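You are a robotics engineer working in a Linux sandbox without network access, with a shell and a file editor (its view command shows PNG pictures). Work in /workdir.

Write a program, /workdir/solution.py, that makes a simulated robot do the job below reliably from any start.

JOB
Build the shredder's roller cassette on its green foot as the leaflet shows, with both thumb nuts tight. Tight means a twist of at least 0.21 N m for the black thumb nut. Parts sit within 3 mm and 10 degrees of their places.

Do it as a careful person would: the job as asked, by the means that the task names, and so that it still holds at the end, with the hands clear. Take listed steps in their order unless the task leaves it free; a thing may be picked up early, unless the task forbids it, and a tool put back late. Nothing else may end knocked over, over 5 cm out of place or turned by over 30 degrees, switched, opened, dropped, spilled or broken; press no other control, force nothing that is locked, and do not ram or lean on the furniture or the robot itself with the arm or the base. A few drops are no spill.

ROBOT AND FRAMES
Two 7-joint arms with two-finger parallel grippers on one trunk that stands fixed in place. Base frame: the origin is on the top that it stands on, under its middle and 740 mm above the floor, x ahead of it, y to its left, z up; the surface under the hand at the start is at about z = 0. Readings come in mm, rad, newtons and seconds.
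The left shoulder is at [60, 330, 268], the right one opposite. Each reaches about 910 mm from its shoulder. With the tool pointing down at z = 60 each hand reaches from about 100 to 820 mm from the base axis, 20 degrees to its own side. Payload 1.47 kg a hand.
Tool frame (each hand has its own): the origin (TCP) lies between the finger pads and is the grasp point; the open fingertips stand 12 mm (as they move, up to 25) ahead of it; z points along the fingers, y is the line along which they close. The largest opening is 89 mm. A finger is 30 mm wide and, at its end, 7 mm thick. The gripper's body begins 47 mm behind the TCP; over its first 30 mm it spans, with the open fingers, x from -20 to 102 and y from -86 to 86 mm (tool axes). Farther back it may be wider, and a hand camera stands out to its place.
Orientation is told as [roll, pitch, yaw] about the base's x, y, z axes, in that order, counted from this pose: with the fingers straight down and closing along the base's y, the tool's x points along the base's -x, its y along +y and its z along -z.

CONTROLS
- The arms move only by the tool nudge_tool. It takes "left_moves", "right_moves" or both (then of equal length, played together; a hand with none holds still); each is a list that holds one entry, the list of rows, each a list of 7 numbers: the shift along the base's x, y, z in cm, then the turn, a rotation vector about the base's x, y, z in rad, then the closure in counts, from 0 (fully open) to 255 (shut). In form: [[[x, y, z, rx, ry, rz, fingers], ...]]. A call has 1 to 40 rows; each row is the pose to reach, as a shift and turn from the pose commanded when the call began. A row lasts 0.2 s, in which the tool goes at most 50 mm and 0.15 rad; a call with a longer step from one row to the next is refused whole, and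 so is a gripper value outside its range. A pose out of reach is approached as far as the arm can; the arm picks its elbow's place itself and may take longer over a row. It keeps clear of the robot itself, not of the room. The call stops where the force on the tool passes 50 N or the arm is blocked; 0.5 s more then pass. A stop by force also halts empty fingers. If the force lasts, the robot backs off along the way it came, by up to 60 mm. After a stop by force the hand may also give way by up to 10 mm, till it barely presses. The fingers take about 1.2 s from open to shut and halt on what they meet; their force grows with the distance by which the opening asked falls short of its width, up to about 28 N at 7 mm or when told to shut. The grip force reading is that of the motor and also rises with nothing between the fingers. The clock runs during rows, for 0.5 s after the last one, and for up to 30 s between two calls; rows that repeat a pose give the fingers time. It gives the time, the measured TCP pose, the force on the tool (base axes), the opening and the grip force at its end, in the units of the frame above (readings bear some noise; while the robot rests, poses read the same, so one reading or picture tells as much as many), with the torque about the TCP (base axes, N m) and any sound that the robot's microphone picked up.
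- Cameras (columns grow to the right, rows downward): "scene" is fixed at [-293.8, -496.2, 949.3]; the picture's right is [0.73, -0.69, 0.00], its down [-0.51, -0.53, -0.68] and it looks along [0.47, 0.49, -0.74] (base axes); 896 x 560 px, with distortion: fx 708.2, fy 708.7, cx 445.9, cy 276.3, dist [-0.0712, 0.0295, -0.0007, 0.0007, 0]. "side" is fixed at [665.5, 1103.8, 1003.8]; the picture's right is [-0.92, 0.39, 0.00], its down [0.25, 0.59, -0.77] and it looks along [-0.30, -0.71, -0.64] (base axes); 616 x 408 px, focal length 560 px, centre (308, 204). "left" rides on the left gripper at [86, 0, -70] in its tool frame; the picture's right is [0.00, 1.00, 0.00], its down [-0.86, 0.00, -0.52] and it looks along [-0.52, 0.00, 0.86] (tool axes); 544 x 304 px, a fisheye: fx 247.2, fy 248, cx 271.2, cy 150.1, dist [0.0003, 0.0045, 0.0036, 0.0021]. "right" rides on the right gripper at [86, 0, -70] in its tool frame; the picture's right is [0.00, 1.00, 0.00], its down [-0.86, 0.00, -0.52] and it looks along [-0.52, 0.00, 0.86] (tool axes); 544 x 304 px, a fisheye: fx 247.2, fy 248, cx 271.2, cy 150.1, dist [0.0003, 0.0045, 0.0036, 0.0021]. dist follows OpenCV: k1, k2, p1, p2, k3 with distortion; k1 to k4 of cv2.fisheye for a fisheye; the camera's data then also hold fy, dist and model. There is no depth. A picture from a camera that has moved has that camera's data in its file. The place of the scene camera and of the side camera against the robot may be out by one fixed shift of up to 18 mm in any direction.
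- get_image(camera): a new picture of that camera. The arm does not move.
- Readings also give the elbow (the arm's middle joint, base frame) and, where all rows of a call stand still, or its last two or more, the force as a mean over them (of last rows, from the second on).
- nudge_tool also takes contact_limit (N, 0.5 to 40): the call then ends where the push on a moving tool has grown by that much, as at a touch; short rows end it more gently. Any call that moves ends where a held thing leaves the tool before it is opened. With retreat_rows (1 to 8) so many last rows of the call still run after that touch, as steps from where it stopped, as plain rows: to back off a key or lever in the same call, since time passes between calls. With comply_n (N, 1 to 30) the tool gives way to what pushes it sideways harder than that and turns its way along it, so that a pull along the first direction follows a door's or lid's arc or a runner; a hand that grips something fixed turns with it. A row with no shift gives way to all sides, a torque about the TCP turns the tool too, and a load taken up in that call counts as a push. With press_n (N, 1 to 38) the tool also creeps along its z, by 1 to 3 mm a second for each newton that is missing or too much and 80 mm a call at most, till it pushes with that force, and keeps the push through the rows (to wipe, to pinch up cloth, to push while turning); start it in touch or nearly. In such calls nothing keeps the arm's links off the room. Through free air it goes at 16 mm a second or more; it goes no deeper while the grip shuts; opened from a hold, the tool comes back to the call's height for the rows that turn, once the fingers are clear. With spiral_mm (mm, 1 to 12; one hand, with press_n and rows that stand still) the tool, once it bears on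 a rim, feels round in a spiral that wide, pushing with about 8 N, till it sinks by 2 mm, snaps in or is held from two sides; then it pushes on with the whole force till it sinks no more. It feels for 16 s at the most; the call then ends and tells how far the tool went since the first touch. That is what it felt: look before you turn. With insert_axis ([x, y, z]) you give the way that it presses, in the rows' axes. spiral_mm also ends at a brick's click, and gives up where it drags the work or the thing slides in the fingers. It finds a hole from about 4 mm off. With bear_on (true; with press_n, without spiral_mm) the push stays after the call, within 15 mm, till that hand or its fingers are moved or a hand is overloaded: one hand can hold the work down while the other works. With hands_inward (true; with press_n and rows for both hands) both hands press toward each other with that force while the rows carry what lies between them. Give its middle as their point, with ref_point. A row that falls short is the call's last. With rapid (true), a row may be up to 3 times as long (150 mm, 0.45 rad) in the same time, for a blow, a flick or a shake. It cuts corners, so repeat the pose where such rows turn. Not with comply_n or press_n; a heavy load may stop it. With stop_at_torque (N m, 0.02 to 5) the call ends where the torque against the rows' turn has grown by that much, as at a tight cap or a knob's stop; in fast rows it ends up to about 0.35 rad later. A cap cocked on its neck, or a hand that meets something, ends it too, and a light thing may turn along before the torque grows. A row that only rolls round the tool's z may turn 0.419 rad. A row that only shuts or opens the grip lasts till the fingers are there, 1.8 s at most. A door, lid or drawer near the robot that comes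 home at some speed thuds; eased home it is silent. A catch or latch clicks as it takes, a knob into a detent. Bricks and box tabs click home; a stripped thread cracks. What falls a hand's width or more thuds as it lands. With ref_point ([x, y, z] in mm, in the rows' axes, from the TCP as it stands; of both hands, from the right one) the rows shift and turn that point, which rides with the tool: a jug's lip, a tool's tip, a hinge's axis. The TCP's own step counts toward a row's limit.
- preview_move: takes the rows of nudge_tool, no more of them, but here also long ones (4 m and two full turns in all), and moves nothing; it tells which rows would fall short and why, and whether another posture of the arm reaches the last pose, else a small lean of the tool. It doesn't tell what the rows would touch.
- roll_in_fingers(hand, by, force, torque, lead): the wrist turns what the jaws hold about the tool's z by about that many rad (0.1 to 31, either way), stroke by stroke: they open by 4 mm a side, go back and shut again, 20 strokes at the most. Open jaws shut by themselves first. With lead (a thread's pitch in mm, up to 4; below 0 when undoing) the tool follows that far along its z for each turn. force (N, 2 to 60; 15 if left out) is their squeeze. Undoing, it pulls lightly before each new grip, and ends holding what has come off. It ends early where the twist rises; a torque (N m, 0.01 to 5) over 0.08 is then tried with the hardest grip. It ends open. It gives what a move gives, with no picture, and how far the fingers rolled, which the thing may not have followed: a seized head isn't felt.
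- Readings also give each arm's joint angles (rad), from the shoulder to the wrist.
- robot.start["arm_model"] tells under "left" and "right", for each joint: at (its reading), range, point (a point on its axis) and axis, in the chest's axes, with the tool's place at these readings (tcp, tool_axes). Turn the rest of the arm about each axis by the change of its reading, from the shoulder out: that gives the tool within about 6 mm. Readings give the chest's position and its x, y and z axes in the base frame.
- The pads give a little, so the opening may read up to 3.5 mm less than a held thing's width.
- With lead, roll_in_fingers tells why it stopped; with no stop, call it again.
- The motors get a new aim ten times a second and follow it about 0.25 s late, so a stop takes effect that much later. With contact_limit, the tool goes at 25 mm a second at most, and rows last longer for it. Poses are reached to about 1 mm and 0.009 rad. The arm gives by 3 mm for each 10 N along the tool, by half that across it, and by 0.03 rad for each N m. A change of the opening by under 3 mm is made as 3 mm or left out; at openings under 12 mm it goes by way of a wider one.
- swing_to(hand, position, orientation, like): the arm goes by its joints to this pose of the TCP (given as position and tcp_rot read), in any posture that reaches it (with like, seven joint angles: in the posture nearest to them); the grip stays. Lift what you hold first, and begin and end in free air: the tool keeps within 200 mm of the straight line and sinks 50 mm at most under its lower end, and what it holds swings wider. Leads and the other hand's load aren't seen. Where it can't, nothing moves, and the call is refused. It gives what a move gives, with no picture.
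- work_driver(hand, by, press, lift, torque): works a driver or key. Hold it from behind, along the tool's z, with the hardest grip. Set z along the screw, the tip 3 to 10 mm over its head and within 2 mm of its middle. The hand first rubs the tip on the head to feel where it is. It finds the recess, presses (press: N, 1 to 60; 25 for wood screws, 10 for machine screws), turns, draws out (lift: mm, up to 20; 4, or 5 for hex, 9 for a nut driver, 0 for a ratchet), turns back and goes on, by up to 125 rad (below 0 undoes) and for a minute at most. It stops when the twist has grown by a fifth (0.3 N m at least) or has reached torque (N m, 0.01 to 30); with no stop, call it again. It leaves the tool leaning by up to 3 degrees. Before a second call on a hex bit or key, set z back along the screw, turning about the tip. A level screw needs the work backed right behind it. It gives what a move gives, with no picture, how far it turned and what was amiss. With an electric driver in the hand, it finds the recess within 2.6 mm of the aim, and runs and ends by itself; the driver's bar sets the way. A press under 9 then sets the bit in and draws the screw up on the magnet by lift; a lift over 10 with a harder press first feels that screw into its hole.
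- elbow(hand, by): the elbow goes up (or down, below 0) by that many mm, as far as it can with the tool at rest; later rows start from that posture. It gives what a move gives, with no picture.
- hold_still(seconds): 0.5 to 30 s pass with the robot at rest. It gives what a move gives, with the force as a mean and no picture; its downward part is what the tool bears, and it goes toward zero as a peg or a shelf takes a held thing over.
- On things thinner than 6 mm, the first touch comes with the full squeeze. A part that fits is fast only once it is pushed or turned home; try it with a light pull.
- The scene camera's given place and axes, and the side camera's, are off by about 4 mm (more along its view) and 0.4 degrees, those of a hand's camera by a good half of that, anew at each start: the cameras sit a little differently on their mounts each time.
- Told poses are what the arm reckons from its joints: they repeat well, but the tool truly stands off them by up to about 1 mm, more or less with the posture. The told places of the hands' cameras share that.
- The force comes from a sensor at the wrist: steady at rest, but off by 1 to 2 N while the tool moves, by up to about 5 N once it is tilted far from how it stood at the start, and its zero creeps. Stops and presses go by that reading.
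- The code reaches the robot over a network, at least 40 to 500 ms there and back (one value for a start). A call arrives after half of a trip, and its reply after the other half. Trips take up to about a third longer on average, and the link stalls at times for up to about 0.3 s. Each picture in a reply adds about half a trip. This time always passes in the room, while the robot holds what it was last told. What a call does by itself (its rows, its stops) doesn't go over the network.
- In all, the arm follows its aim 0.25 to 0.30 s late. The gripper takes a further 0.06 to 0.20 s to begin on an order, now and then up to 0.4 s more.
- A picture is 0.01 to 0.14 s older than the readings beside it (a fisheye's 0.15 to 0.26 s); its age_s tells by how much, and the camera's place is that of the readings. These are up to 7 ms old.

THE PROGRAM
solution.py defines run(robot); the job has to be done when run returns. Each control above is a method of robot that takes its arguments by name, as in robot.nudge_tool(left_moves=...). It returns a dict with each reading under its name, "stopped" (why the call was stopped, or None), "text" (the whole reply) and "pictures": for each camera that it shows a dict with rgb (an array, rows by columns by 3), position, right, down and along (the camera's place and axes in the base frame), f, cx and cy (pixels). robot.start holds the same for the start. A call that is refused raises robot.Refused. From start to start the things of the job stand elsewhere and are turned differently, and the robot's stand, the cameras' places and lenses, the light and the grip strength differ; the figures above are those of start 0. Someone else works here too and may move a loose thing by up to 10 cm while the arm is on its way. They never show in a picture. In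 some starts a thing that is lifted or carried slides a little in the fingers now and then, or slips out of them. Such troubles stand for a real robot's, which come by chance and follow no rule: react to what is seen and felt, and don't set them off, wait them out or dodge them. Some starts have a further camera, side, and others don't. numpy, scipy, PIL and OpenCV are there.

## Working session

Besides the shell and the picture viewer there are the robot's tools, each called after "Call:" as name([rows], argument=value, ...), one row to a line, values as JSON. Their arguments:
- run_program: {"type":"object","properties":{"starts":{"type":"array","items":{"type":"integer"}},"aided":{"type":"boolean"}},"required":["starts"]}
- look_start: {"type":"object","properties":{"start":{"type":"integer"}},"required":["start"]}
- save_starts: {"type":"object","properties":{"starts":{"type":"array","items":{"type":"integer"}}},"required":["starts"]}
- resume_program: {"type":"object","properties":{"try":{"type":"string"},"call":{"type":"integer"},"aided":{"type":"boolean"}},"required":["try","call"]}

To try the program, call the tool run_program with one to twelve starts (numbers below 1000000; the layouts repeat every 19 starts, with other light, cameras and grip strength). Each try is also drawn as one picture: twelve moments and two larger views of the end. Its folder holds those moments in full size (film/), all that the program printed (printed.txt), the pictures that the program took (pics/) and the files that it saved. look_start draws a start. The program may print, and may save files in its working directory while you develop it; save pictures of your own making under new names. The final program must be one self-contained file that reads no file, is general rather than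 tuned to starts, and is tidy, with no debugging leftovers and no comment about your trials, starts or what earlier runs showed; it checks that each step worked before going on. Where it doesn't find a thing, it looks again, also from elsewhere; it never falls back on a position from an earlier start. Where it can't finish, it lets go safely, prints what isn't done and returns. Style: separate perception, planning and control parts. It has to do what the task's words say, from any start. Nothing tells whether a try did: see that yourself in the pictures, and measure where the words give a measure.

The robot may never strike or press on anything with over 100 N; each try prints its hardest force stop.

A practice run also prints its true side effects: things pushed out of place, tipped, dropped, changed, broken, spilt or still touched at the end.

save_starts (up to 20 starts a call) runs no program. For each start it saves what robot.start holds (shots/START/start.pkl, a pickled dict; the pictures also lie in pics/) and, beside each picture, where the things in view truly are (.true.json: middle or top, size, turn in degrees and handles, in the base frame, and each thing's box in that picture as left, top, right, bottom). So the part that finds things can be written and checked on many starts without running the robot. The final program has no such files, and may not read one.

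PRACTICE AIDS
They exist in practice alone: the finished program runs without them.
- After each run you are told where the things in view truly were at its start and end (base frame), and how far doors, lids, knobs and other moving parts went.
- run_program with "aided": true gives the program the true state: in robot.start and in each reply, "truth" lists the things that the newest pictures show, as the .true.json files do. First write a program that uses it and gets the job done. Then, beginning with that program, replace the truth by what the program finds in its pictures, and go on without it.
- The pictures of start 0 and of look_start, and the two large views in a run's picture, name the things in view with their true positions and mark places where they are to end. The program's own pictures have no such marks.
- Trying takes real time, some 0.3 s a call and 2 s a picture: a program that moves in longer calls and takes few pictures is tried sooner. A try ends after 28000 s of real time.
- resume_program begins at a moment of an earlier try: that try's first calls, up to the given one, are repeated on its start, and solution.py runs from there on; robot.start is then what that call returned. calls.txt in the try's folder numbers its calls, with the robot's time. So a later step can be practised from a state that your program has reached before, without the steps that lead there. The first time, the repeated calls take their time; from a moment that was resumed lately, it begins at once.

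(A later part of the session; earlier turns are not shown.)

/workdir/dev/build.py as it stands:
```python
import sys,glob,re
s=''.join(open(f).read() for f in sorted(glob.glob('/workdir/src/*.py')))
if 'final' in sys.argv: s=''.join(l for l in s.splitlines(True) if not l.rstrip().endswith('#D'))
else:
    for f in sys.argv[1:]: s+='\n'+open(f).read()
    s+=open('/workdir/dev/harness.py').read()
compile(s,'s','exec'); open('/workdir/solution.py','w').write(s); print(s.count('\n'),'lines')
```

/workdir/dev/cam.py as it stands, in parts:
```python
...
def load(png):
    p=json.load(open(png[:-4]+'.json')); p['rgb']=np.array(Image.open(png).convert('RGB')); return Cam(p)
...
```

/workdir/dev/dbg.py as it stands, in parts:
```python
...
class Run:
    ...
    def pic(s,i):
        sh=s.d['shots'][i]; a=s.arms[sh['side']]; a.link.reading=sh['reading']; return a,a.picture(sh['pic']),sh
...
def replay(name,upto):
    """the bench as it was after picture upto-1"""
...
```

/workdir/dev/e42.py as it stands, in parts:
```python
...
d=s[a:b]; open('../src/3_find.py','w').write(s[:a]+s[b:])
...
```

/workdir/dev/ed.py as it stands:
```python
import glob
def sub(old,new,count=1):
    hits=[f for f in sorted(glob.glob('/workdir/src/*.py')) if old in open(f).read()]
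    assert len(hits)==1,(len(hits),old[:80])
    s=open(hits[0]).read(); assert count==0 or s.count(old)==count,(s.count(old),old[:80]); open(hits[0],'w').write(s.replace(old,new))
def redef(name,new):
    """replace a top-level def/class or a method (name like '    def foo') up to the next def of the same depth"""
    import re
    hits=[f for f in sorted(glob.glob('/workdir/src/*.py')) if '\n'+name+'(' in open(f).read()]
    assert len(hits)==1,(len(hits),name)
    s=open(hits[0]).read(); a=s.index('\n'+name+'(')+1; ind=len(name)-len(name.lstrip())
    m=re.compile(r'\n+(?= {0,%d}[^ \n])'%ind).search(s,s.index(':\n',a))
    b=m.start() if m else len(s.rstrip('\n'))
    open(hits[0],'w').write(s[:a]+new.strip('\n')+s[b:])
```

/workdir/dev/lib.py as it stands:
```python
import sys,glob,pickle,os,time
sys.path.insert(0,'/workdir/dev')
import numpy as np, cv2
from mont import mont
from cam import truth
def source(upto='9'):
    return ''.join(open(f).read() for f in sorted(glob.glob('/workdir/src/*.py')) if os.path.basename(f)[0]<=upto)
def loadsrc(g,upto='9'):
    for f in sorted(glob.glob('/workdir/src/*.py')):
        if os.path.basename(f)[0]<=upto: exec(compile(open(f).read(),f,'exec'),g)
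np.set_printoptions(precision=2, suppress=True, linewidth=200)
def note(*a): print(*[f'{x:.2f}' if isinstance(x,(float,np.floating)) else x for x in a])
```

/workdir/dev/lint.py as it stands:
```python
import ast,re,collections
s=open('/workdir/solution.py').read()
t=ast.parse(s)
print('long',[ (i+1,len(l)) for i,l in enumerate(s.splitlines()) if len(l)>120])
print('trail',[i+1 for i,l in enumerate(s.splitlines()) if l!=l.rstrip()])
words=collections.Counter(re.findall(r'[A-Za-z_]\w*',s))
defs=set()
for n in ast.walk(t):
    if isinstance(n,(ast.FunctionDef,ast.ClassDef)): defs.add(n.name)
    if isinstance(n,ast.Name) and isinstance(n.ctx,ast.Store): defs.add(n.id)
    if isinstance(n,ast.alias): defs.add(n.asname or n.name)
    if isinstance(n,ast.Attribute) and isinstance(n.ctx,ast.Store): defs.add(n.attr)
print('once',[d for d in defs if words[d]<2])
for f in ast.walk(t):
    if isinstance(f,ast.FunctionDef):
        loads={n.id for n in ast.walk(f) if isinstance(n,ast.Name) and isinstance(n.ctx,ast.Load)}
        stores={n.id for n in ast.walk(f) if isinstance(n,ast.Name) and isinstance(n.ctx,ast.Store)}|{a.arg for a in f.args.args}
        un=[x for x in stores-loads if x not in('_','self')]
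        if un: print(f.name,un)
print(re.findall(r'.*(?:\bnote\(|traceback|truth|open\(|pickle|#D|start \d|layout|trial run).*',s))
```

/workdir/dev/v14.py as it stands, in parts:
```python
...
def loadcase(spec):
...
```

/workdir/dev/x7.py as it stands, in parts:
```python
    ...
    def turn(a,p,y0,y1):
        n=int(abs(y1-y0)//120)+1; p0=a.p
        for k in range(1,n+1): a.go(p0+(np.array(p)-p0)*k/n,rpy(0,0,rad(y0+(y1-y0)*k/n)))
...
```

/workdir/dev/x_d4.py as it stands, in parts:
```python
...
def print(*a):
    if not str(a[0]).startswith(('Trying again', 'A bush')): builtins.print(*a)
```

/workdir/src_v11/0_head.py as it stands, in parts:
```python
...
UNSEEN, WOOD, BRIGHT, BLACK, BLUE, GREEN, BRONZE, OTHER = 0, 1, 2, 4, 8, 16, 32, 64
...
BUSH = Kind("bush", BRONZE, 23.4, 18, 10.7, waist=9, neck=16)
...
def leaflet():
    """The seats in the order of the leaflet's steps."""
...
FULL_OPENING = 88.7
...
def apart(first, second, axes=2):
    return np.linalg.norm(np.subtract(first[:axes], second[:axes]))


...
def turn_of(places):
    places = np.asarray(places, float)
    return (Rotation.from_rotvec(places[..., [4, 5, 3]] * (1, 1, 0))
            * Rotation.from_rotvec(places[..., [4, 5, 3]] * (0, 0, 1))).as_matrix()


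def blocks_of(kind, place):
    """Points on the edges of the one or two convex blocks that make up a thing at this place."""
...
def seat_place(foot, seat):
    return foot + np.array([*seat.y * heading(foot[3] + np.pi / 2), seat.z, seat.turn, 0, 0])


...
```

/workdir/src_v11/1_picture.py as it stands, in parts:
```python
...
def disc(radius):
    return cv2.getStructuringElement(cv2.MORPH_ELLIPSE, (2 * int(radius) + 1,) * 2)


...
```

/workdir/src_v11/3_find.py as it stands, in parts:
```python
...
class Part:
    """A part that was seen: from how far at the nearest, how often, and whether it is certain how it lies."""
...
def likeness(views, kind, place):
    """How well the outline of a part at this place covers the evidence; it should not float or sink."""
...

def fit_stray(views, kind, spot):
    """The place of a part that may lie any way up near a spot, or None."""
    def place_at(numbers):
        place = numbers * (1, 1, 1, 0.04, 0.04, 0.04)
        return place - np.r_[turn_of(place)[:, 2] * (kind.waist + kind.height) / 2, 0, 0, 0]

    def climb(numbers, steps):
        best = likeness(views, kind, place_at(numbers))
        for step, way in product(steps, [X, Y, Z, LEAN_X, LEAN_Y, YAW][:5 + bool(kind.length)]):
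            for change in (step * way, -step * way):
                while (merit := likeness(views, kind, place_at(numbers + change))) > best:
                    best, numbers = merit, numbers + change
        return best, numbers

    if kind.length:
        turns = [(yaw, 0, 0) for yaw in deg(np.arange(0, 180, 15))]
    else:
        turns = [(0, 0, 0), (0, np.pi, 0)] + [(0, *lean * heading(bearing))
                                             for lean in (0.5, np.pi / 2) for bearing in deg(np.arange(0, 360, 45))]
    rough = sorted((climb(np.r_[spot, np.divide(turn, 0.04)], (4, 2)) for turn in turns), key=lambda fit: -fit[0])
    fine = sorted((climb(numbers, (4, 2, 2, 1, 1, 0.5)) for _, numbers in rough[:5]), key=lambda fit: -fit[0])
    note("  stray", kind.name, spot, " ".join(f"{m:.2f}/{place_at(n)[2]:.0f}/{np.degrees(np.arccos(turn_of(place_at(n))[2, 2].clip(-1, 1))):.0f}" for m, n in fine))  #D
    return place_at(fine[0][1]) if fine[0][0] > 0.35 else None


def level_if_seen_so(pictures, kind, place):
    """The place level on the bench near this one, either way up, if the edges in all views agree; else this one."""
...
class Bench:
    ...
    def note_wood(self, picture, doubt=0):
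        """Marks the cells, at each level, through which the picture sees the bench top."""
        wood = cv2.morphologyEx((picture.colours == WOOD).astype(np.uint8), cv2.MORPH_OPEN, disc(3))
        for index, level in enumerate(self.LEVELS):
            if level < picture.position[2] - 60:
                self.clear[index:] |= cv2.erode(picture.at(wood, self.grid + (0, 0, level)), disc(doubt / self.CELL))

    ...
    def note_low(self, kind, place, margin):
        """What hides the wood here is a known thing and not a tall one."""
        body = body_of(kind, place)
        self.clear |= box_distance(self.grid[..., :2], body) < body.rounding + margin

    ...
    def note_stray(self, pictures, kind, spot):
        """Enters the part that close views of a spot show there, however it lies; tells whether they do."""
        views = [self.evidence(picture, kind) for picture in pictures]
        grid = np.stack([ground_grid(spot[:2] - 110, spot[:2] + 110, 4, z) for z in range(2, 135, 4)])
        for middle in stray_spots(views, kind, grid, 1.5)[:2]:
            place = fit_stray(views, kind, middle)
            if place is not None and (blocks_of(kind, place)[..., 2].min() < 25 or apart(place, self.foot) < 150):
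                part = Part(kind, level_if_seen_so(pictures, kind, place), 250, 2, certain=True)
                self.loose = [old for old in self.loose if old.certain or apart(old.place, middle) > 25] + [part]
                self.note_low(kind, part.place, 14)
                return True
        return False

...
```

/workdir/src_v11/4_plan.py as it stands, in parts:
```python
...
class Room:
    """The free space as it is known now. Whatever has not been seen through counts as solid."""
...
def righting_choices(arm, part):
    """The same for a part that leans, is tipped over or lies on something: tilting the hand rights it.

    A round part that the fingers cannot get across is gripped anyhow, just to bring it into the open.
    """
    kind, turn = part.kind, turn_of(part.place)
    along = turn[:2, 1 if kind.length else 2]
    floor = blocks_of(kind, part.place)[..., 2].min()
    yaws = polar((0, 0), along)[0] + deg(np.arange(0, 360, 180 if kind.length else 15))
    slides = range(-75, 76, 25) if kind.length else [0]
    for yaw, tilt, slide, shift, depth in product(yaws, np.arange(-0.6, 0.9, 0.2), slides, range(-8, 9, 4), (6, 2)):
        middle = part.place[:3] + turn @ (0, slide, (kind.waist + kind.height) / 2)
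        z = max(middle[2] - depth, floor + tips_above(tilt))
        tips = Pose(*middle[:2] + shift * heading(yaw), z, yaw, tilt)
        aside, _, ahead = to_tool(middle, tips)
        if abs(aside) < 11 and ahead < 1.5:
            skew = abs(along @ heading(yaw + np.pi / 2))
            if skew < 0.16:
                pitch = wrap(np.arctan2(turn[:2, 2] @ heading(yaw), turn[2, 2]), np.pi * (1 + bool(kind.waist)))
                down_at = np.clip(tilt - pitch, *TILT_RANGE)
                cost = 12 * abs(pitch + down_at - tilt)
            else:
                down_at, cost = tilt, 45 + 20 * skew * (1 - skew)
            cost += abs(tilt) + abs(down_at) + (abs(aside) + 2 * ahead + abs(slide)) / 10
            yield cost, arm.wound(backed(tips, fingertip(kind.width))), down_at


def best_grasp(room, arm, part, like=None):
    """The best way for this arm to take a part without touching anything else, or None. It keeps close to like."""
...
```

```bash
cd /workdir && cat src/5_control.py
```

```text
# ================================================================== CONTROL

class Mishap(Exception):
    """A step did not work out; the job looks anew and tries again."""


class Link:
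    """The robot, together with its newest readings."""

    def __init__(self, robot):
        self.robot = robot
        self.reading = robot.start

    def call(self, control, **arguments):
        """Moves the robot and tells why it stopped early, if it did."""
        try:
            self.reading = getattr(self.robot, control)(**arguments)
        except self.robot.Refused as refusal:
            raise Mishap(f"the robot refused a move ({refusal})") from refusal
        return self.reading["stopped"]


class Arm:
    """One arm with its gripper and its hand camera."""

    def __init__(self, link, side):
        self.link, self.side = link, side
        self.sign = 1 if side == "left" else -1
        self.base = np.array(BASES[side])
        self.opening = FULL_OPENING
        self.mount = np.zeros(6)
        self.wood = None
        self.foot = None
        self.gauged = False
        self.load = None
        self.parked = False
        self.failed_grasps = []

    def read(self, name):
        return np.array(self.link.reading[f"{self.side}_{name}"], float)

    @property
    def pose(self):
        """The measured pose, with the yaw counted on through full turns as the wrist has them."""
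        position, (_, tilt, yaw) = self.read("position"), self.read("tcp_rot")
        wrist = self.middle_yaw(position) + self.sign * self.read("joint angles")[[4, 6]].sum()
        return Pose(*position, wrist + wrap(yaw - wrist), tilt)

    @property
    def shape(self):
        """Points on the hand and its load, in the tool frame."""
        points = hand_points(round(max(self.opening, self.read("opening").item())))
        return np.vstack([points, self.load.shape]) if self.load else points

    @property
    def balls(self):
        """The middles of balls that cover the whole arm."""
        hand, elbow = from_tool(HAND_BALLS, self.pose), self.read("elbow")
        return np.vstack([hand, np.linspace([*self.base, SHOULDER_Z], elbow, 6), np.linspace(elbow, hand[-1], 7)])

    @property
    def seat_yaw(self):
        """The yaw at which the fingers close across the row of pins."""
        return self.easier_yaw(self.foot[3] + np.pi / 2)

    @property
    def underside(self):
        return self.pose.z + self.load.rise

    def middle_yaw(self, point):
        """The yaw over this point with the wrist in the middle of its range."""
        return polar(self.base, point)[0] + self.sign * np.pi

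    def easier_yaw(self, yaw):
        """Of this yaw and its opposite, the one that twists the wrist less over the foot."""
        middle = self.middle_yaw(self.foot)
        return middle + wrap(yaw - middle, np.pi)

    def wound(self, pose):
        """The same pose with its yaw counted within the wrist's range."""
        middle = self.middle_yaw(pose)
        return pose._replace(yaw=middle + wrap(pose.yaw - middle))

    def lookout(self, bearing, radius, z, tilt):
        """A pose around the arm's base with the camera on the outer side."""
        return Pose(*self.base + radius * heading(bearing), z, bearing + self.sign * np.pi, tilt)

    def elbow_at(self, pose):
        """The spot over which the raised elbow stands with the hand at this pose."""
        wrist = backed(pose, WRIST_LENGTH)
        bearing, radius = polar(self.base, wrist)
        slope, span = polar((WRIST_OFFSET, SHOULDER_Z), (radius, wrist.z))
        slope += np.arccos(np.clip((UPPER_ARM ** 2 + span ** 2 - FOREARM ** 2) / (2 * UPPER_ARM * span), -1, 1))
        return self.base + UPPER_ARM * np.cos(slope) * heading(bearing)

    def crowding(self, pose):
        """How badly the hand or its wrist crowds the other arm's base at this pose."""
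        gap = min(apart(self.base * (1, -1), point) for point in (pose, backed(pose, WRIST_LENGTH)))
        return max(0, 330 - gap) / 10

    def strain(self, pose):
        """How awkward a pose is for this arm; infinite where it is out of reach. A straight wrist may flip."""
        wrist = backed(pose, WRIST_LENGTH)
        twist, radius = abs(pose.yaw - self.middle_yaw(pose)), apart(self.base, wrist)
        if twist > deg(155) or not 215 < radius < 690:
            return np.inf
        stretch = max(0, 240 - radius) / 20 + max(0, radius - 560) / 30
        forearm_slant = radius / 1200 + wrist.z / 340 - 0.63
        straightening = 12 * max(0, 0.2 + pose.tilt * np.cos(twist) - forearm_slant)
        failures = sum(2 + np.cos(pose.yaw - old.yaw) for old in self.failed_grasps
                       if apart(pose, old) < 20 and abs(pose.tilt - old.tilt) < 0.1)
        return (twist / 2) ** 4 / 2 + self.crowding(pose) + stretch + straightening + 2 * failures

    def reaches(self, seat):
        return self.strain(Pose(*seat_place(self.foot, seat)[:2], CARRY_Z, self.seat_yaw, 0)) < np.inf

    @contextmanager
    def attempt(self, pose):
        """Keeps a pose in mind as a failure unless the work at it runs through."""
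        self.failed_grasps.append(pose)
        yield
        self.failed_grasps.pop()

    def picture(self, data):
        picture = Picture(data).remounted(self.mount)
        picture.hide_hand(self.pose, self.read("opening"))
        if self.wood is None:
            self.wood = picture.wood_tone()
        picture.sort_colours(self.wood)
        return picture

    def look(self):
        return self.picture(self.link.robot.get_image(camera=self.side)["pictures"][self.side])

    def rows(self, poses, origin=None):
        """The rows that lead through these poses, from the measured pose or from a given one."""
        poses = np.array(poses)
        position, turn = self.read("position"), Rotation.from_euler("xyz", self.read("tcp_rot"))
        if origin is not None:
            position, turn = origin[:3], Rotation.from_euler("yz", origin[[4, 3]])
        turns = (Rotation.from_euler("yz", poses[:, [4, 3]]) * turn.inv()).as_rotvec()
        for before, after in zip(turns, turns[1:]):
            if before @ after < 0 and np.linalg.norm(before) > 2:
                after *= 1 - 2 * np.pi / np.linalg.norm(after)
        return self.with_fingers(np.c_[(poses[:, :3] - position) / 10, turns])

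    def with_fingers(self, moves):
        closure = np.clip((FULL_OPENING - self.opening) / 0.349, 0, 255)
        return {f"{self.side}_moves": [[[*map(float, move), float(closure)] for move in moves]]}

    def can_follow(self, poses):
        sparse = np.array(poses)[::-(len(poses) // 20 + 1)][::-1]
        return "would fall short" not in self.link.robot.preview_move(**self.rows(sparse))["text"]

    def follow(self, poses, **guards):
        """Goes through the poses and tells why it stopped early, if it did."""
        self.parked = False
        for first in range(0, len(poses), 40):
            rows = self.rows(poses[first:first + 40], poses[first - 1] if first else None)
            stopped = self.link.call("nudge_tool", **rows, **guards)
            if stopped:
                return stopped
        return None

    def travel(self, poses):
        """Goes through free air, and makes sure of having arrived."""
        stopped = self.follow(np.vstack([poses, poses[-1:]]))
        if not stopped and 6 < apart(self.pose, poses[-1], 3) < 30:
            stopped = self.follow(line(self.pose, poses[-1]))
        if stopped or apart(self.pose, poses[-1], 3) > 6 or abs(wrap(self.pose.yaw - poses[-1][3])) > 0.1:
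            raise Mishap(f"the {self.side} hand did not get where it was sent ({stopped})")

    def unflip(self):
        """Swings a wrist that has flipped over back into its usual posture, high above the foot."""
        if abs(self.read("joint angles")[4]) > 2 and self.foot is not None:
            self.follow(line(self.pose, raised(self.pose, TALL)))
            bearing = polar(self.base, self.foot)[0]
            goal = self.lookout(bearing, 330, 400, 0.1)
            note("  UNFLIP", np.array(self.pose), self.read("joint angles"))  #D
            if self.pose.z > POST_TOP + 100:
                self.link.call("swing_to", hand=self.side, position=[*map(float, goal[:3])],
                               orientation=[0, goal.tilt, float(wrap(goal.yaw))],
                               like=[-self.sign * float(bearing), *USUAL_JOINTS])

    def settle(self, goal):
        """Closes in on a pose near by until the readings agree with it."""
        for _ in range(4):
            if apart(self.pose, goal) < 0.6 and abs(self.pose.z - goal.z) < 1 and abs(self.pose.yaw - goal.yaw) < 0.012:
                return
            self.travel(line(self.pose, goal) if apart(self.pose, goal, 3) > 8 or abs(self.pose.yaw - goal.yaw) > 0.1
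                        else np.array([goal]))

    def feel_to(self, goal, limit=TOUCH, slow_at=()):
        """Goes straight to a pose, slowest near the given heights; tells whether something stopped it."""
        start, length, gone = self.pose, apart(self.pose, goal, 3), [0]
        while gone[-1] < length:
            z = start.z + (goal.z - start.z) * gone[-1] / length
            gone.append(min(length, gone[-1] + (1.5 if any(-5 < z - level < 6 for level in slow_at) else 4)))
        poses = start + np.outer(gone[1:] + [length], np.subtract(goal, start) / max(length, 1e-6))
        stopped = self.follow(poses, contact_limit=limit)
        if stopped and self.load and not self.holds(self.load.width):
            raise Mishap(f"the {self.load.kind.name} left the fingers")
        return stopped is not None

    def fingers(self, opening):
        self.opening = opening
        self.link.call("nudge_tool", **self.with_fingers([np.zeros(6)]))

    def holds(self, width):
        return abs(self.read("opening") - width + 1) < 4

    def let_go(self, spare):
        self.load = None
        self.fingers(min(FULL_OPENING, self.read("opening") + spare))

    def feel_for_hole(self):
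        """Lets the load, which bears on its pin, feel round in a spiral until it sinks."""
        self.link.call("nudge_tool", **self.with_fingers([np.zeros(6)] * 2), press_n=5, spiral_mm=4)
        note("  spiral", self.underside, self.read("contact_force"))  #D

    def twist(self, angle, step, **guards):
        """Turns the hand clockwise about the upright; tells whether the torque stopped it."""
        angles = np.linspace(0, angle, int(np.ceil(abs(angle) / step)) + 1)[1:]
        rows = self.with_fingers([(0, 0, 0, 0, 0, -turn) for turn in angles])
        stopped = self.link.call("nudge_tool", **rows, **guards)
        if stopped and "torque" not in stopped:
            raise Mishap(stopped)
        return stopped is not None
```

```bash
cd /workdir && cat src/6_job.py | head -c 29500
```

```text
# ================================================================== THE JOB

class Job:
    """Looks over the bench, then brings one part after the other to its seat."""

    def __init__(self, robot):
        self.link = Link(robot)
        self.arms = [Arm(self.link, side) for side in BASES]
        self.active = self.arms[0]
        self.bench = Bench()
        scene = Picture(robot.start["pictures"]["scene"])
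        scene.sort_colours(scene.wood_tone())
        self.bench.note_wood(scene, doubt=30)
        for arm in self.arms:
            self.bench.note_wood(arm.picture(robot.start["pictures"][arm.side]))

    # ---------------------------------------------------------------- getting about

    def other(self, arm):
        return self.arms[arm is self.arms[0]]

    def fitters(self, seat):
        """The arms that can work on this seat, the active one first."""
        gauged = [arm for arm in (self.active, self.other(self.active)) if arm.gauged]
        return [arm for arm in gauged if arm.reaches(seat)] or gauged

    def can_go(self, arm, way):
        return keeps_apart(way, self.other(arm)) and arm.can_follow(way)

    def go(self, arm, goal):
        way = route(Room(self.bench), arm, goal)
        if not keeps_apart(way, self.other(arm)):
            raise Mishap(f"the other arm is in the way of the {arm.side} hand")
        arm.travel(way)

    def descend(self, arm, goal):
        """Goes above a pose and feels its way down to it."""
        self.go(arm, raised(goal, CARRY_Z))
        if arm.feel_to(goal):
            raise Mishap(f"the {arm.side} hand met something on its way down")

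    def rise(self, arm):
        """Takes an empty hand up into free air by the first way that it can go."""
        way = next(filter(arm.can_follow, ways_up(Room(self.bench), arm)), None)
        if way is None:
            raise Mishap(f"the {arm.side} hand finds no way up")
        note("  rise", np.array(arm.pose), way[-1])  #D
        arm.travel(way)

    def raise_elbow(self, arm):
        """Brings up an elbow that has drifted sideways or is about to, unless that takes it nearer to a wall."""
        now, up, upper_arm_roll = arm.read("elbow")[:2], arm.elbow_at(arm.pose), arm.read("joint angles")[2]
        if (apart(now, up) > 80 or abs(upper_arm_roll) > 0.35) and arm.pose.z > CARRY_Z - 10:
            room = Room(self.bench)
            if room.elbow_gap(up) > min(30, room.elbow_gap(now)):
                self.link.call("elbow", hand=arm.side, by=300)
                note("  elbow", arm.side, apart(now, up), apart(arm.read("elbow"), up), upper_arm_roll, arm.read("joint angles")[1:3])  #D

    def try_going(self, arm, goal, margin=30):
        """Goes to a pose high above the bench unless that is out of reach or near a wall; tells which.

        Where the elbow could swing out as far as a wall, it is brought up several times on the way.
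        """
        room = Room(self.bench)
        way = route(room, arm, goal)
        high = way[way[:, 2] > goal.z - 15]
        elbow_gap = room.elbow_gap(arm.elbow_at(goal))
        if min(room.clearance(high[len(high) // 3:], arm.shape), elbow_gap) < margin or not self.can_go(arm, way):
            return False
        for leg in np.array_split(way, 1 + len(way) // 8 * (elbow_gap < UPPER_ARM)):
            arm.travel(leg)
            self.raise_elbow(arm)
        return True

    def carry(self, arm, ways):
        """Follows the first of these ways that the arm can; tells whether there was one."""
        for way in ways:
            if self.can_go(arm, way):
                arm.travel(way)
                return True
        arm.failed_grasps.append(arm.pose)
        return False

    def park(self, arm):
        """Moves a hand as far to its own side as the room allows."""
        for bearing, radius in product(deg(np.arange(55, -45, -12)), (380, 290)):
            arm.parked = arm.parked or self.try_going(arm, arm.lookout(arm.sign * bearing, radius, 400, 0.1))
        note("  parked", arm.side, arm.parked, np.array(arm.pose[:2]))  #D

    def hand_over_to(self, arm):
        """Makes this arm the one at work, with the other one out of its way."""
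        self.active.unflip()
        self.raise_elbow(self.active)
        if not self.other(arm).parked:
            self.active = self.other(arm)
            self.park(self.active)
        self.active = arm

    # ---------------------------------------------------------------- looking

    def look(self, arm):
        picture = arm.look()
        self.bench.note_wood(picture)
        self.bench.note_parts(picture)
        return picture

    def survey(self, arm, radius):
        """Pictures of the bench from around this arm's base, outward first and then inward."""
        for bearing, tilt in [*product((-20, 15, 50), [0.65]), *product((50, 15, -20, -55), [0.1]), (-55, 0.65)]:
            self.hand_over_to(arm)
            if self.try_going(arm, arm.lookout(arm.sign * deg(bearing), radius, 345, tilt)):
                yield self.look(arm)

    def nearest_arm(self, spot):
        """The arm that gets to a spot most easily, with the other one out of its way."""
        arm = min(self.arms, key=lambda arm: abs(apart(arm.base, spot) - 380) - 100 * (arm is self.active))
        self.hand_over_to(arm)
        return arm

    def look_around(self, spot):
        """Pictures that look down on a spot from both sides of it."""
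        arm = self.nearest_arm(spot)
        bearing, radius = polar(arm.base, spot)
        for side in (-1, 1):
            for aside, z, nearer in product((0.15, 0.5, 0.85), (260, 345), (0, 70, 140)):
                goal = arm.lookout(bearing + side * aside, np.clip(radius, 290, 560) - nearer, z, 0.1)
                if self.try_going(arm, goal):
                    yield self.look(arm)
                    break

    def circle(self, arm, spot):
        """Close pictures of a spot with the wrist at several yaws."""
        room = Room(self.bench)
        goals = [viewpoint(room, arm, spot, twist) for twist in deg([60, 130, 200, 270])]
        return [arm.look() for goal in goals if goal and self.try_going(arm, goal, margin=10)]

    def examine(self, kind, spots):
        """Looks closely at one spot after the other until one shows a stray part; tells whether one did."""
        for spot in spots[:4]:
            pictures = self.circle(self.nearest_arm(spot), spot)
            if len(pictures) > 1 and self.bench.note_stray(pictures, kind, spot):
                note("  STRAY", kind.name, self.bench.loose[-1].place)  #D
                return True
        return False

    def track_down(self, kind, spot):
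        """Finds a part that was missed, lost or let go near a spot, however it lies now."""
        spots = self.bench.suspects(list(self.look_around(spot)), kind)
        spots += [self.bench.foot] if apart(spot, self.bench.foot) < 220 else []
        self.examine(kind, sorted(spots, key=lambda near: apart(near, spot) + 150 * (near is self.bench.foot)))

    def gauge(self, arm):
        """Measures the foot, and this hand's camera against it, if the arm gets there; gives the pictures."""
        self.hand_over_to(arm)
        pictures = self.circle(arm, self.bench.foot) if apart(arm.base, self.bench.foot) < REACH else []
        if len(pictures) < 3:
            note("nogauge", arm.side, len(pictures))  #D
            return []
        foot, mount, agreement = calibrate(pictures, self.bench.foot)
        note("gauge", arm.side, foot[:2], np.degrees(foot[3]), mount, agreement, len(pictures))  #D
        if agreement < 0.6:
            return []
        arm.foot, arm.mount, arm.gauged = foot, mount, True
        self.bench.note_foot(foot)
        pictures = [picture.remounted(mount) for picture in pictures]
        for picture in pictures:
            self.bench.note_wood(picture)
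            self.bench.note_parts(picture)
        return pictures

    def measure_foot(self, guess):
        """Gives each arm the foot's place as that arm sees it. The label tells which way the foot faces."""
        self.bench.note_foot(guess)
        pictures = [picture for arm in reversed(self.arms) for picture in self.gauge(arm)]
        if not pictures:
            raise Mishap("the foot could not be measured")
        front, back = (label_showing(pictures, self.bench.foot + turn * YAW) for turn in (0, np.pi))
        note("label", front, back)  #D
        for arm in self.arms:
            arm.foot = (arm.foot if arm.gauged else self.bench.foot) + np.pi * YAW * (back > front + 0.25)
        self.bench.foot = self.active.foot

    def get_to_know(self):
        """Surveys the bench with both arms, anew from other places until the foot is found and measured."""
        for radius in (400, 320, 480):
            try:
                sightings = [find_foot(picture) for arm in self.arms for picture in self.survey(arm, radius)]
                feet = [foot for foot in sightings if foot is not None]
                if not feet:
                    raise Mishap("the foot is not in sight")
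                return self.measure_foot(min(feet, key=lambda foot: sum(apart(foot, other) for other in feet)))
            except Mishap as mishap:
                print(f"Looking again, as {mishap}.")
        raise Mishap("the foot was not found")

    def confirm(self, kind):
        """Examines parts that were seen in passing, or else takes them as seen; tells whether there are any."""
        glimpsed = [part for part in self.bench.parts(kind, certain=False) if part.sightings > 1]
        if not self.examine(kind, [part.place for part in glimpsed]):
            for part in glimpsed:
                note("  TRUST", kind.name, part.place, part.sightings)  #D
                part.certain = True
        return bool(glimpsed)

    def search_for(self, kind):
        """Looks over the bench again, each time from other places, until one more such part shows."""
        if self.confirm(kind):
            return
        for radius, arm in product((380, 290, 490), (self.active, self.other(self.active))):
            pictures = list(self.survey(arm, radius))
            if self.confirm(kind) or self.examine(kind, self.bench.suspects(pictures, kind)):
                return
        self.examine(kind, [self.bench.foot])

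    # ---------------------------------------------------------------- taking a part

    def best_choice(self, kind, fitters):
        """A part of this kind and a grasp for it that its arm can really get to, or None. Strays come first."""
        rooms = [(part, Room(self.bench, without=part)) for part in self.bench.parts(kind)]
        for _ in range(12):
            failed = [pose for arm in self.arms for pose in arm.failed_grasps]
            options = [(grasp.cost + 1.5 * (arm is not self.active) + 8 * (arm not in fitters)
                        + (40 if part.flat else 20 * sum(apart(pose, part.place) < 40 for pose in failed)), part, grasp)
                       for (part, room), arm in product(rooms, self.arms) if (grasp := best_grasp(room, arm, part))]
            if not options:
                break
            _, part, grasp = min(options, key=lambda option: option[0])
            self.hand_over_to(grasp.arm)
            if self.can_go(grasp.arm, [*route(Room(self.bench), grasp.arm, backed(grasp.pose, HOVER)), grasp.pose]):
                return part, grasp
            grasp.arm.failed_grasps.append(grasp.pose)
            note("  unreachable", grasp.arm.side, np.array(grasp.pose))  #D
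        return None

    def choose(self, kind, fitters):
        """The best choice; failing that, after a search; and last, feeling a little way into unseen space."""
        choice = self.best_choice(kind, fitters)
        if choice is None:
            self.search_for(kind)
            choice = self.best_choice(kind, fitters)
        for margin in (25, 40, 55, 70):
            if choice is None:
                note("  margin", margin)  #D
                for part in self.bench.parts(kind):
                    self.bench.note_low(kind, part.place, margin)
                choice = self.best_choice(kind, fitters)
        if choice is None:
            raise Mishap(f"no {kind.name} is in sight and in reach")
        return choice

    def close_in(self, part, grasp):
        """Goes above a part and measures it there; gives the part and the grasp as they are now."""
        arm, kind = grasp.arm, part.kind
        arm.opening = grasp.opening
        for _ in range(3):
            self.descend(arm, backed(grasp.pose, HOVER))
            if not part.flat:
                return part, grasp
            picture = self.look(arm)
            seen = [near for near in self.bench.parts(kind) if near.flat and apart(near.place, part.place) < 14]
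            place = fit_on_bench(picture, kind, seen[0].place)[0] if seen else None
            if place is None:
                raise Mishap(f"the {kind.name} is no longer where it was")
            part, aimed = seen[0], grasp.pose
            part.place = place
            grasp = best_grasp(Room(self.bench, without=part), arm, part, like=aimed)
            if grasp is None:
                raise Mishap(f"there is no room around the {kind.name}")
            note("  closer", place, np.array(grasp.pose), grasp.opening, grasp.cost)  #D
            if apart(grasp.pose, aimed) < 12 and abs(grasp.pose.yaw - aimed.yaw) < 0.4:
                return part, grasp
        raise Mishap(f"the {kind.name} could not be measured")

    def grip(self, grasp, kind, place):
        """Comes down on a part and grips it. For one that is only to be put down again, any hold will do."""
        arm, squarely = grasp.arm, grasp.down_at is None
        arm.opening = grasp.opening
        arm.travel(line(arm.pose, backed(grasp.pose, 35)))
        arm.settle(backed(grasp.pose, 35))
        arm.feel_to(grasp.pose)
        if arm.pose.z > grasp.pose.z + 2.5:
            raise Mishap(f"the fingers did not get down to the {kind.name}")
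        arm.fingers(kind.width - 10 if squarely else 0)
        note("  grip", arm.read("opening"), arm.read("gripper_force"), np.subtract(arm.pose, grasp.pose))  #D
        width = kind.width if squarely else max(arm.read("opening"), 12)
        if not arm.holds(width):
            raise Mishap(f"the fingers missed the {kind.name}")
        arm.load = Load(kind, arm.pose, place)
        arm.load.aside, arm.load.width = 0, width

    def set_down(self, arm, taker):
        """Puts the load on a free stretch of the bench, or else right below; gives the part as it should lie there."""
        self.carry(arm, ways_to_bench(Room(self.bench), arm, taker))
        arm.feel_to(arm.pose._replace(z=-arm.load.rise - 3), 4)
        part = Part(arm.load.kind, arm.load.place(arm.pose) * (1, 1, 0, 1, 0, 0), 300, 2)
        self.bench.loose.append(part)
        arm.let_go(12)
        self.rise(arm)
        return part

    def take(self, kind, fitters):
        """Gets a part squarely into a fitter's hand, by way of a free spot if it lies awkwardly or out of reach."""
        for _ in range(6):
            part, grasp = self.choose(kind, fitters)
            arm = grasp.arm
            try:
                part, grasp = self.close_in(part, grasp)
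                self.grip(grasp, kind, part.place)
            except Mishap:
                arm.failed_grasps.append(grasp.pose)
                self.bench.doubt(kind, part.place)
                raise
            self.bench.loose.remove(part)
            taker = arm if arm in fitters else fitters[0]
            if grasp.down_at is None and taker is arm:
                return arm
            if part.flat and arm.holds(kind.width):
                note("  relay", arm.side, taker.side)  #D
                self.set_down(arm, taker).certain = True
            else:
                note("  righting", np.array(grasp.pose), grasp.down_at, grasp.cost)  #D
                arm.load.carry_at(grasp.down_at)
                self.track_down(kind, self.set_down(arm, taker).place)
        raise Mishap(f"the {kind.name} could not be taken squarely")

    # ---------------------------------------------------------------- seating a part

    def measure_load(self, arm):
        """Measures where the load sits in the fingers; gives the height of its underside."""
        kind, pose = arm.load.kind, arm.pose
        place = fit_in_hand(arm.look(), kind, arm.load.place(pose), pose.yaw) if arm.holds(kind.width) else None
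        if place is None:
            raise Mishap(f"the {kind.name} is no longer in the hand as it was")
        arm.load = Load(kind, pose, place)
        return place[2]

    def thread_on(self, arm, seat):
        """Carries the load to its pins and threads it on."""
        top = POST_TOP if seat.kind.length or seat.kind is NUT else SHAFT_TOP
        if not self.carry(arm, ways_to_pins(Room(self.bench), arm, pose_over(arm, seat, POST_TOP + 12))):
            raise Mishap(f"there is no way for the {seat.kind.name}")
        for _ in range(3):
            self.measure_load(arm)
            arm.settle(pose_over(arm, seat, POST_TOP + 5))
            if not arm.feel_to(pose_over(arm, seat, top - 9), TOUCH / 2, slow_at=[top - arm.load.rise]):
                return
            note("  at top", arm.underside)  #D
            if arm.underside > top - 5:
                arm.feel_for_hole()
            if arm.underside < top - 16 or arm.underside < top - 4 and self.measure_load(arm) < top - 4:
                return
            arm.travel(line(arm.pose, pose_over(arm, seat, POST_TOP + 12)))
        raise Mishap(f"the {seat.kind.name} does not go onto its pins")

    def lead_down(self, arm, seat):
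        """Takes the load down its pins as far as the hand can go. The cover would jam if let go early."""
        goal = arm.pose._replace(z=max(seat.z + 1 - arm.load.rise, LOWEST_OVER_PINS))
        if arm.pose.z > goal.z and arm.feel_to(goal, slow_at=[HEXAGON_TOP - arm.load.rise]) and seat.kind is COVER:
            arm.feel_for_hole()
        note("  lowered", arm.underside, np.subtract(arm.pose, goal))  #D

    def inspect(self, seat):
        """The place of a part in this seat or above it, or None. Unless it plainly sits there, more views decide."""
        arm = self.fitters(seat)[0]
        self.hand_over_to(arm)
        home = seat_place(arm.foot, seat)
        yaw = arm.easier_yaw(arm.foot[3]) if seat.kind.length else arm.seat_yaw
        self.go(arm, Pose(*home[:2], CARRY_Z + 10, yaw, 0))
        pictures = [self.look(arm)]
        place, agreement = fit_on_pins(pictures, arm.foot, seat)
        if agreement < PLAIN or place[2] > seat.z + SEATED:
            place, agreement = fit_on_pins(pictures + self.circle(arm, home), arm.foot, seat)
        return place if agreement > 0.5 else None

    def grip_on_pins(self, arm, seat, place):
        pose = grasp_pose(seat.kind, place, arm.seat_yaw)
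        self.grip(Grasp(arm, pose, round(seat.kind.width + 12), None, 0), seat.kind, place)

    def touch(self, poses_for, opening, limit, part=None):
        """Brings the fingertips of either hand down on the work at one of several poses; gives that arm."""
        room = Room(self.bench, without=part)
        options = [(arm.strain(pose) + 1.5 * (arm is not self.active), arm, pose) for arm in self.arms
                   for pose in poses_for(arm) if room.clearance([pose], hand_points(opening)) > 0]
        for _, arm, pose in sorted(options, key=lambda option: option[0]):
            self.hand_over_to(arm)
            above = pose._replace(z=pose.z + 28)
            if self.can_go(arm, [*route(room, arm, above), pose]):
                arm.opening = opening
                with arm.attempt(pose):
                    self.go(arm, above)
                    arm.settle(above)
                    arm.feel_to(pose, limit)
                note("  touched", arm.side, np.array(pose), np.subtract(arm.pose, pose), arm.read("contact_force"))  #D
                return arm
        raise Mishap("the part that hangs on the pins cannot be reached")

    def graze(self, part, side):
        """Turns a round part on its shaft, as far as its play goes, by a light push on its rim; gives the arm."""
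        arm = self.touch(partial(grazing_poses, part=part, side=side), 0, TOUCH, part)
        inward = np.r_[arm.foot[:2] - part.place[:2], 0, 0, 0] / SHAFT_Y
        start = arm.pose  #D
        arm.feel_to(Pose(*arm.pose + 19 * inward), TOUCH, slow_at=[arm.pose.z])
        note("  grazed", apart(arm.pose, start), arm.read("contact_force"))  #D
        arm.travel(line(arm.pose, arm.pose - 2 * inward))
        return arm

    def help_down(self, seat, place, turn):
        """Helps a part that hangs above its seat.

        A bar has jammed askew and is pressed level. A round part is gripped and turned or felt into
        place; too far down for that, it is grazed. A gear on its mate's teeth drops as the mate turns.
        """
        arm = self.active
        if seat.kind.length:
            arm = self.touch(partial(pressing_poses, seat=seat, place=place), ASTRIDE, 2 * TOUCH)
        elif grasp_pose(seat.kind, place, 0).z < LOWEST_OVER_PINS:
            mate = self.bench.built.get(leaflet()[0]) if seat.kind is GEAR else None
            on_mate = mate is not None and abs(place[2] - seat.z - GEAR.height) < SEATED
            arm = self.graze(mate if on_mate else Part(seat.kind, place), turn)
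        else:
            self.grip_on_pins(arm, seat, place)
            return arm.twist(turn, 0.05) if seat.kind.hexagon else arm.feel_for_hole()
        arm.travel(line(arm.pose, raised(arm.pose, CARRY_Z)))
        arm.opening = FULL_OPENING

    def work_down(self, seat):
        """Lets the load down, and helps it on for as long as it is seen to hang above its seat."""
        for turn in deg([7, -14, 21, -28, 35, -42, 50, -25]):
            arm = self.active
            if arm.load:
                self.lead_down(arm, seat)
                arm.let_go(8)
            place = self.inspect(seat)
            if place is None:
                raise Mishap(f"the {seat.kind.name} is not on its pins")
            if place[2] < seat.z + SEATED:
                return
            note("HANGS", place[2] - seat.z)  #D
            self.help_down(seat, place, turn)
        raise Mishap(f"the {seat.kind.name} does not go down to its seat")

    def wind_back(self, arm, seat, angle):
        """Lets go of the nut, turns the wrist to this angle before the middle of its range and grips again."""
        stud = seat_place(arm.foot, seat)
        arm.let_go(10)
        goal = Pose(*stud[:2], max(arm.pose.z, seat.z + 4 + fingertip(NUT.width)), arm.middle_yaw(stud) + angle, 0)
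        arm.travel(line(arm.pose, arm.pose._replace(yaw=goal.yaw), turn_step=0.38))
        arm.settle(goal)
        unloaded = arm.read("torque")[2]
        arm.fingers(0)
        if not arm.holds(NUT.width):
            raise Mishap("the thumb nut left its stud")
        return unloaded

    def screw_down(self, arm, seat):
        """Runs the held nut down its stud, stroke by stroke, until it meets the end plate."""
        arm.fingers(0)
        for _ in range(16):
            home = arm.twist(arm.pose.yaw - arm.middle_yaw(arm.pose) + STROKE / 2, 0.2, press_n=3, stop_at_torque=0.1)
            note("  stroke", home, arm.pose.z)  #D
            if home:
                return
            self.wind_back(arm, seat, STROKE / 2)
        raise Mishap("the thumb nut does not run down")

    def tighten(self, arm, seat):
        """Turns the nut on slowly until the wrist feels the twist. It aims high, and lower if the pads slip."""
        for aim in TIGHT + np.array([0.09, 0.06, 0.04, 0.04, 0.03, 0.03, 0.02, 0.02, 0.01, 0.01]):
            unloaded = self.wind_back(arm, seat, 1)
            reached = arm.twist(1.9, 0.05, stop_at_torque=max(0.05, float(aim + unloaded - arm.read("torque")[2])))
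            note("  twist", aim, reached, unloaded, arm.read("gripper_force"))  #D
            if reached:
                break
        arm.let_go(10)
        place = self.inspect(seat)
        if not reached or place is None or place[2] > seat.z + SEATED:
            raise Mishap("the thumb nut is not tight on the end plate")
        print(f"A thumb nut is tightened to {aim:.2f} N m.")

    # ---------------------------------------------------------------- the whole

    def come_clear(self, arm):
        """Lifts the hand clear. What it holds stays on the pins if it is on them, or else goes on the bench."""
        if arm.load and arm.holds(arm.load.width):
            if not self.bench.is_taken(np.array(arm.pose)):
                self.set_down(arm, arm)
            elif arm.underside > SHAFT_TOP - 2:
                arm.travel(line(arm.pose, raised(arm.pose, POST_TOP + 14 - arm.load.rise)))
                self.set_down(arm, arm)
        arm.let_go(10)
        self.rise(arm)

    def take_stock(self, arm, seat, threaded):
        """After a mishap: looks at where it happened, and gives the place of a part on the seat's pins, if any."""
        spot = arm.pose
        self.come_clear(arm)
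        place = self.inspect(seat) if threaded or apart(spot, arm.foot) < 150 else None
        if place is None:
            self.track_down(seat.kind, spot)
        return place

    def fill(self, seat, threaded=False):
        """Brings a part to this seat, again and again if need be, until it is seen to sit there."""
        for attempt in range(10):
            note("STEP", seat.kind.name, seat.y, seat.z, self.link.reading["time"])  #D
            try:
                place = self.take_stock(self.active, seat, threaded) if attempt or threaded else None
                if place is None:
                    self.thread_on(self.take(seat.kind, self.fitters(seat)), seat)
                elif seat.kind is NUT:
                    self.grip_on_pins(self.active, seat, place)
                threaded = True
                if seat.kind is NUT:
                    self.screw_down(self.active, seat)
                    self.tighten(self.active, seat)
                else:
                    self.work_down(seat)
                self.bench.built[seat] = Part(seat.kind, seat_place(self.active.foot, seat))
                return
            except Mishap as mishap:
                print(f"Trying again, as {mishap}.")
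        raise Mishap(f"the {seat.kind.name} could not be seated")

    def review(self):
        """Looks at the bushes again, which nothing holds down, and puts back any that has left its seat."""
        places = {seat: self.inspect(seat) for seat in self.bench.built if seat.kind is BUSH}
        empty = [seat for seat, place in places.items() if place is None or place[2] > seat.z + SEATED]
        for seat in empty:
            print("A bush has left its seat.")
            del self.bench.built[seat]
        for seat in empty:
            self.fill(seat, threaded=True)

    def build(self):
        self.get_to_know()
        for part in self.bench.loose:
            part.certain = part.sightings > 1
        note("KNOWN", [(p.kind.name, *p.place[:2].round().astype(int).tolist(), p.sightings) for p in self.bench.loose])  #D
        for seat in leaflet():
            self.fill(seat)
            if seat.kind is NUT:
                self.review()

    def stand_down(self):
        """Leaves both hands empty and clear of the work."""
        for step in (self.come_clear, self.park):
            try:
                step(self.active)
            except Mishap as mishap:
                print(f"The {self.active.side} hand may not be clear, as {mishap}.")


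def run(robot):
    job = Job(robot)
    try:
        job.build()
        print("The cassette is built and both thumb nuts are tight.")
    except Exception as trouble:  # whatever went wrong, the hands still have to let go
        note(traceback.format_exc())  #D
        missing = [seat.kind.name for seat in leaflet() if seat not in job.bench.built]
        print(f"Not done, as {trouble}. Still to be fitted: {', '.join(missing)}.")
    job.stand_down()
```

```bash
cd /workdir/dev && cat > v46.py <<'E'
from v14 import *
k=0
for f in sorted(glob.glob('/workdir/runs/069*/case*.pkl')):
    c=pickle.load(open(f,'rb'))
    if c['kind']=='thumb nut' and c['found'] is not None:
        print(f[-30:],np.round(c['found'],1),[(t['name'],t['centre']) for t in c['truth'] if 'nut' in t['name']], len(c['truth']))
        k+=1
        if k>5: break
print([t['name'] for t in c['truth']])
E
python3 v46.py | cut -c1-600; head -c 600 /workdir/tmp/v45.txt | head -3 | cut -c1-200; wc /workdir/tmp/v45.txt
```

```text
/runs/069_start1020/case44.pkl [456.7 136.4   9.1   0.    0.8   0.7] [] 16
/runs/069_start1020/case45.pkl [412.  379.1   0.    0.    0.    0. ] [] 16
/runs/069_start1020/case46.pkl [444.9 201.6  17.7  -0.    3.1   0. ] [] 16
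/runs/069_start1020/case47.pkl [385.  420.8   0.   -0.    0.    0. ] [] 16
/runs/069_start1020/case48.pkl [465.2 126.2   0.    0.    0.    0. ] [] 16
/runs/069_start1020/case49.pkl [463.4  52.4   0.   -0.    0.    0. ] [] 16
['cream gear', 'cream gear', 'black gear cover', 'ribbed steel ring', 'blue spacer', 'ribbed steel ring', 'blue spacer', 'ribbed steel ring', 'blue spacer', 'ribbed steel ring', 'blue spacer', 'ribbed steel ring', 'blue spacer', 'green end plate', 'bronze bush', 'bronze bush']
  stray bush [441. 469.  15.] 1.28/1/3 1.28/1/3 1.27/1/8 1.26/2/13 1.26/2/14
  level? [0.7  0.96 0.42]
  stray bush [441. 469.  15.] 1.20/1/4 1.20/1/3 1.18/2/12 1.18/2/13 1.18/2/13
  2503  17926 132854 /workdir/tmp/v45.txt
```

```bash
cd /workdir/dev && cat > v47.py <<'E'
from v14 import *
from multiprocessing import Pool
cv2.setNumThreads(1)
note=lambda *a:None
import v14; v14.note=note
RINGS=[1,0]
def one(f):
    run=f.split('/')[-2]; n=f.split('case')[-1][:-4]
    c,b,ps,kind,t=loadcase(f'{run}:{n}')
    if c['found'] is None or kind is BUSH: return None
    mid=blocks_of(kind,c['found'])[0].mean(0)
    if t is not None and apart(mid,t['centre'])>20: t=None
    out=[]
    for ring in RINGS:
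        views=[]
        for p in ps:
            e=np.select([p.colours&kind.colour>0,p.colours==WOOD,np.isin(p.colours,(BRIGHT,BLUE,GREEN,BRONZE))],[1,-1,-0.4]).astype(np.float32)
            m=(e==1).astype(np.uint8); e[m>cv2.erode(m,disc(1))]=ring; views.append((p,e))
        pl=fit_stray(views,kind,mid)
        if pl is None: out.append((-1,-1,0,0)); continue
        fin=level_if_seen_so(ps,kind,pl); tl=lambda q:np.degrees(np.arccos(np.clip(turn_of(q)[2,2],-1,1)))
        cen=fin[:3]+turn_of(fin)[:,2]*kind.height/2
        out.append((tl(pl),tl(fin),apart(cen,t['centre'],3) if t else -1,likeness(views,kind,pl)))
    return run,n,kind.name,t['tilt'] if t else None,out
if __name__=='__main__':
    fs=sorted(glob.glob('/workdir/runs/06[589]_*/case*.pkl'))
    with Pool(2) as P: R=[r for r in P.map(one,fs,4) if r]
    pickle.dump(R,open('/workdir/tmp/v47.pkl','wb'))
E
time python3 v47.py > /workdir/tmp/v47.txt 2>&1; tail -2 /workdir/tmp/v47.txt | cut -c1-200
cat > v48.py <<'E'
import pickle,numpy as np
R=pickle.load(open('/workdir/tmp/v47.pkl','rb'))
for k in sorted({r[2] for r in R}):
    Q=[r for r in R if r[2]==k]
    print(k,len(Q),'min score',[round(min(r[4][i][3] for r in Q),2) for i in (0,1)],'none',[sum(r[4][i][0]<0 for r in Q) for i in (0,1)],'err',[round(float(np.mean([r[4][i][2] for r in Q])),1) for i in (0,1)])
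    for r in Q:
        if abs(r[4][0][1]-r[4][1][1])>20: print('   ',r[0],r[1],r[3],np.round(r[4],1).tolist())
E
python3 v48.py | head -60
```

```text
end plate 11 min score [np.float64(0.92), np.float64(0.87)] none [np.int64(0), np.int64(0)] err [1.0, 0.9]
gear 38 min score [np.float64(0.52), np.float64(0.39)] none [np.int64(0), np.int64(0)] err [1.3, 1.3]
gear cover 16 min score [np.float64(0.83), np.float64(0.79)] none [np.int64(0), np.int64(0)] err [2.4, 2.4]
ring 6 min score [np.float64(0.85), np.float64(0.77)] none [np.int64(0), np.int64(0)] err [1.1, 1.1]
spacer 3 min score [np.float64(0.77), np.float64(0.59)] none [np.int64(0), np.int64(0)] err [1.3, 1.3]
thumb nut 84 min score [np.float64(0.58), np.float64(0.48)] none [np.int64(0), np.int64(0)] err [-1.0, -1.0]
real	1m38.549s
user	3m9.857s
sys	0m3.151s
```

```bash
cd /workdir/dev && python3 - <<'E'
from ed import *
sub('''def fit_stray(views, kind, spot):
''','''def trimmed(evidence):
    """The evidence without the fringe of each patch, where blur spreads a part's colour over the wood."""
    patches = (evidence == 1).astype(np.uint8)
    return evidence * (patches == cv2.erode(patches, disc(1)))


def fit_stray(views, kind, spot):
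''')
sub('''            place = fit_stray(views, kind, middle)
''','''            place = fit_stray([(picture, trimmed(evidence)) for picture, evidence in views], kind, middle)
''')
sub('if fine[0][0] > 0.35 else None','if fine[0][0] > 0.3 else None')
sub('''        if abs(aside) < 11 and ahead < 1.5:
''','''        if abs(aside) < 11 and ahead < 1.5 - kind.waist / 2 * min(0, turn[2, 2]):
''')
E
cat > v49.py <<'E'
from dbg import *
import time,sys
r,b=replay('069_start1033',24)
for i in range(24,min(len(r.d['shots']),300)): b.note_wood(r.pic(i)[1])
for s in leaflet()[:14]: b.built[s]=Part(s.kind,seat_place(b.foot,s))
b.loose=[]
for a in r.arms.values(): a.link.reading=r.d['start']; a.foot=b.foot; a.opening=FULL_OPENING
print(b.foot)
place=np.array([413,223,18,0,np.pi,0])
for margin in (14,25,40,55,70):
    b.note_low(BUSH,place,margin); room=Room(b); t=time.time()
    gs=[best_grasp(room,a,Part(BUSH,place)) for a in r.arms.values()]
    print(margin,[None if g is None else (np.round(g.pose,1).tolist(),g.opening,round(float(g.down_at),1),round(g.cost)) for g in gs],round(time.time()-t,1))
    if any(gs): break
E
python3 v49.py 2>&1 | tail -8 | cut -c1-300; grep -n "STRAY\|margin\|Not done\|DROP" ../runs/069_start1033/log.txt | tail -12 | cut -c1-200
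```

```text
[339.   225.7    0.    -0.78   0.     0.  ]
14 [([422.7, 213.3, 30.3, 5.5, 0.4], 39, 0.9, 42), ([422.7, 213.3, 30.3, -0.8, 0.4], 39, 0.9, 43)] 10.3
1064:  margin 40
1065:  margin 55
1066:  margin 70
1145:  margin 25
1146:  margin 40
1147:  margin 55
1148:  margin 70
1223:  margin 25
1224:  margin 40
1225:  margin 55
1226:  margin 70
1239:PRINT Not done, as the bush could not be seated. Still to be fitted: bush, thumb nut, thumb nut.
```

```bash
cd /workdir && cp -r src src_v12 && python3 dev/build.py final && python3 dev/lint.py; wc -l solution.py; grep -c "#D\|note(" solution.py
```

```text
1943 lines
long []
trail []
once []
[]
1943 solution.py
0
```

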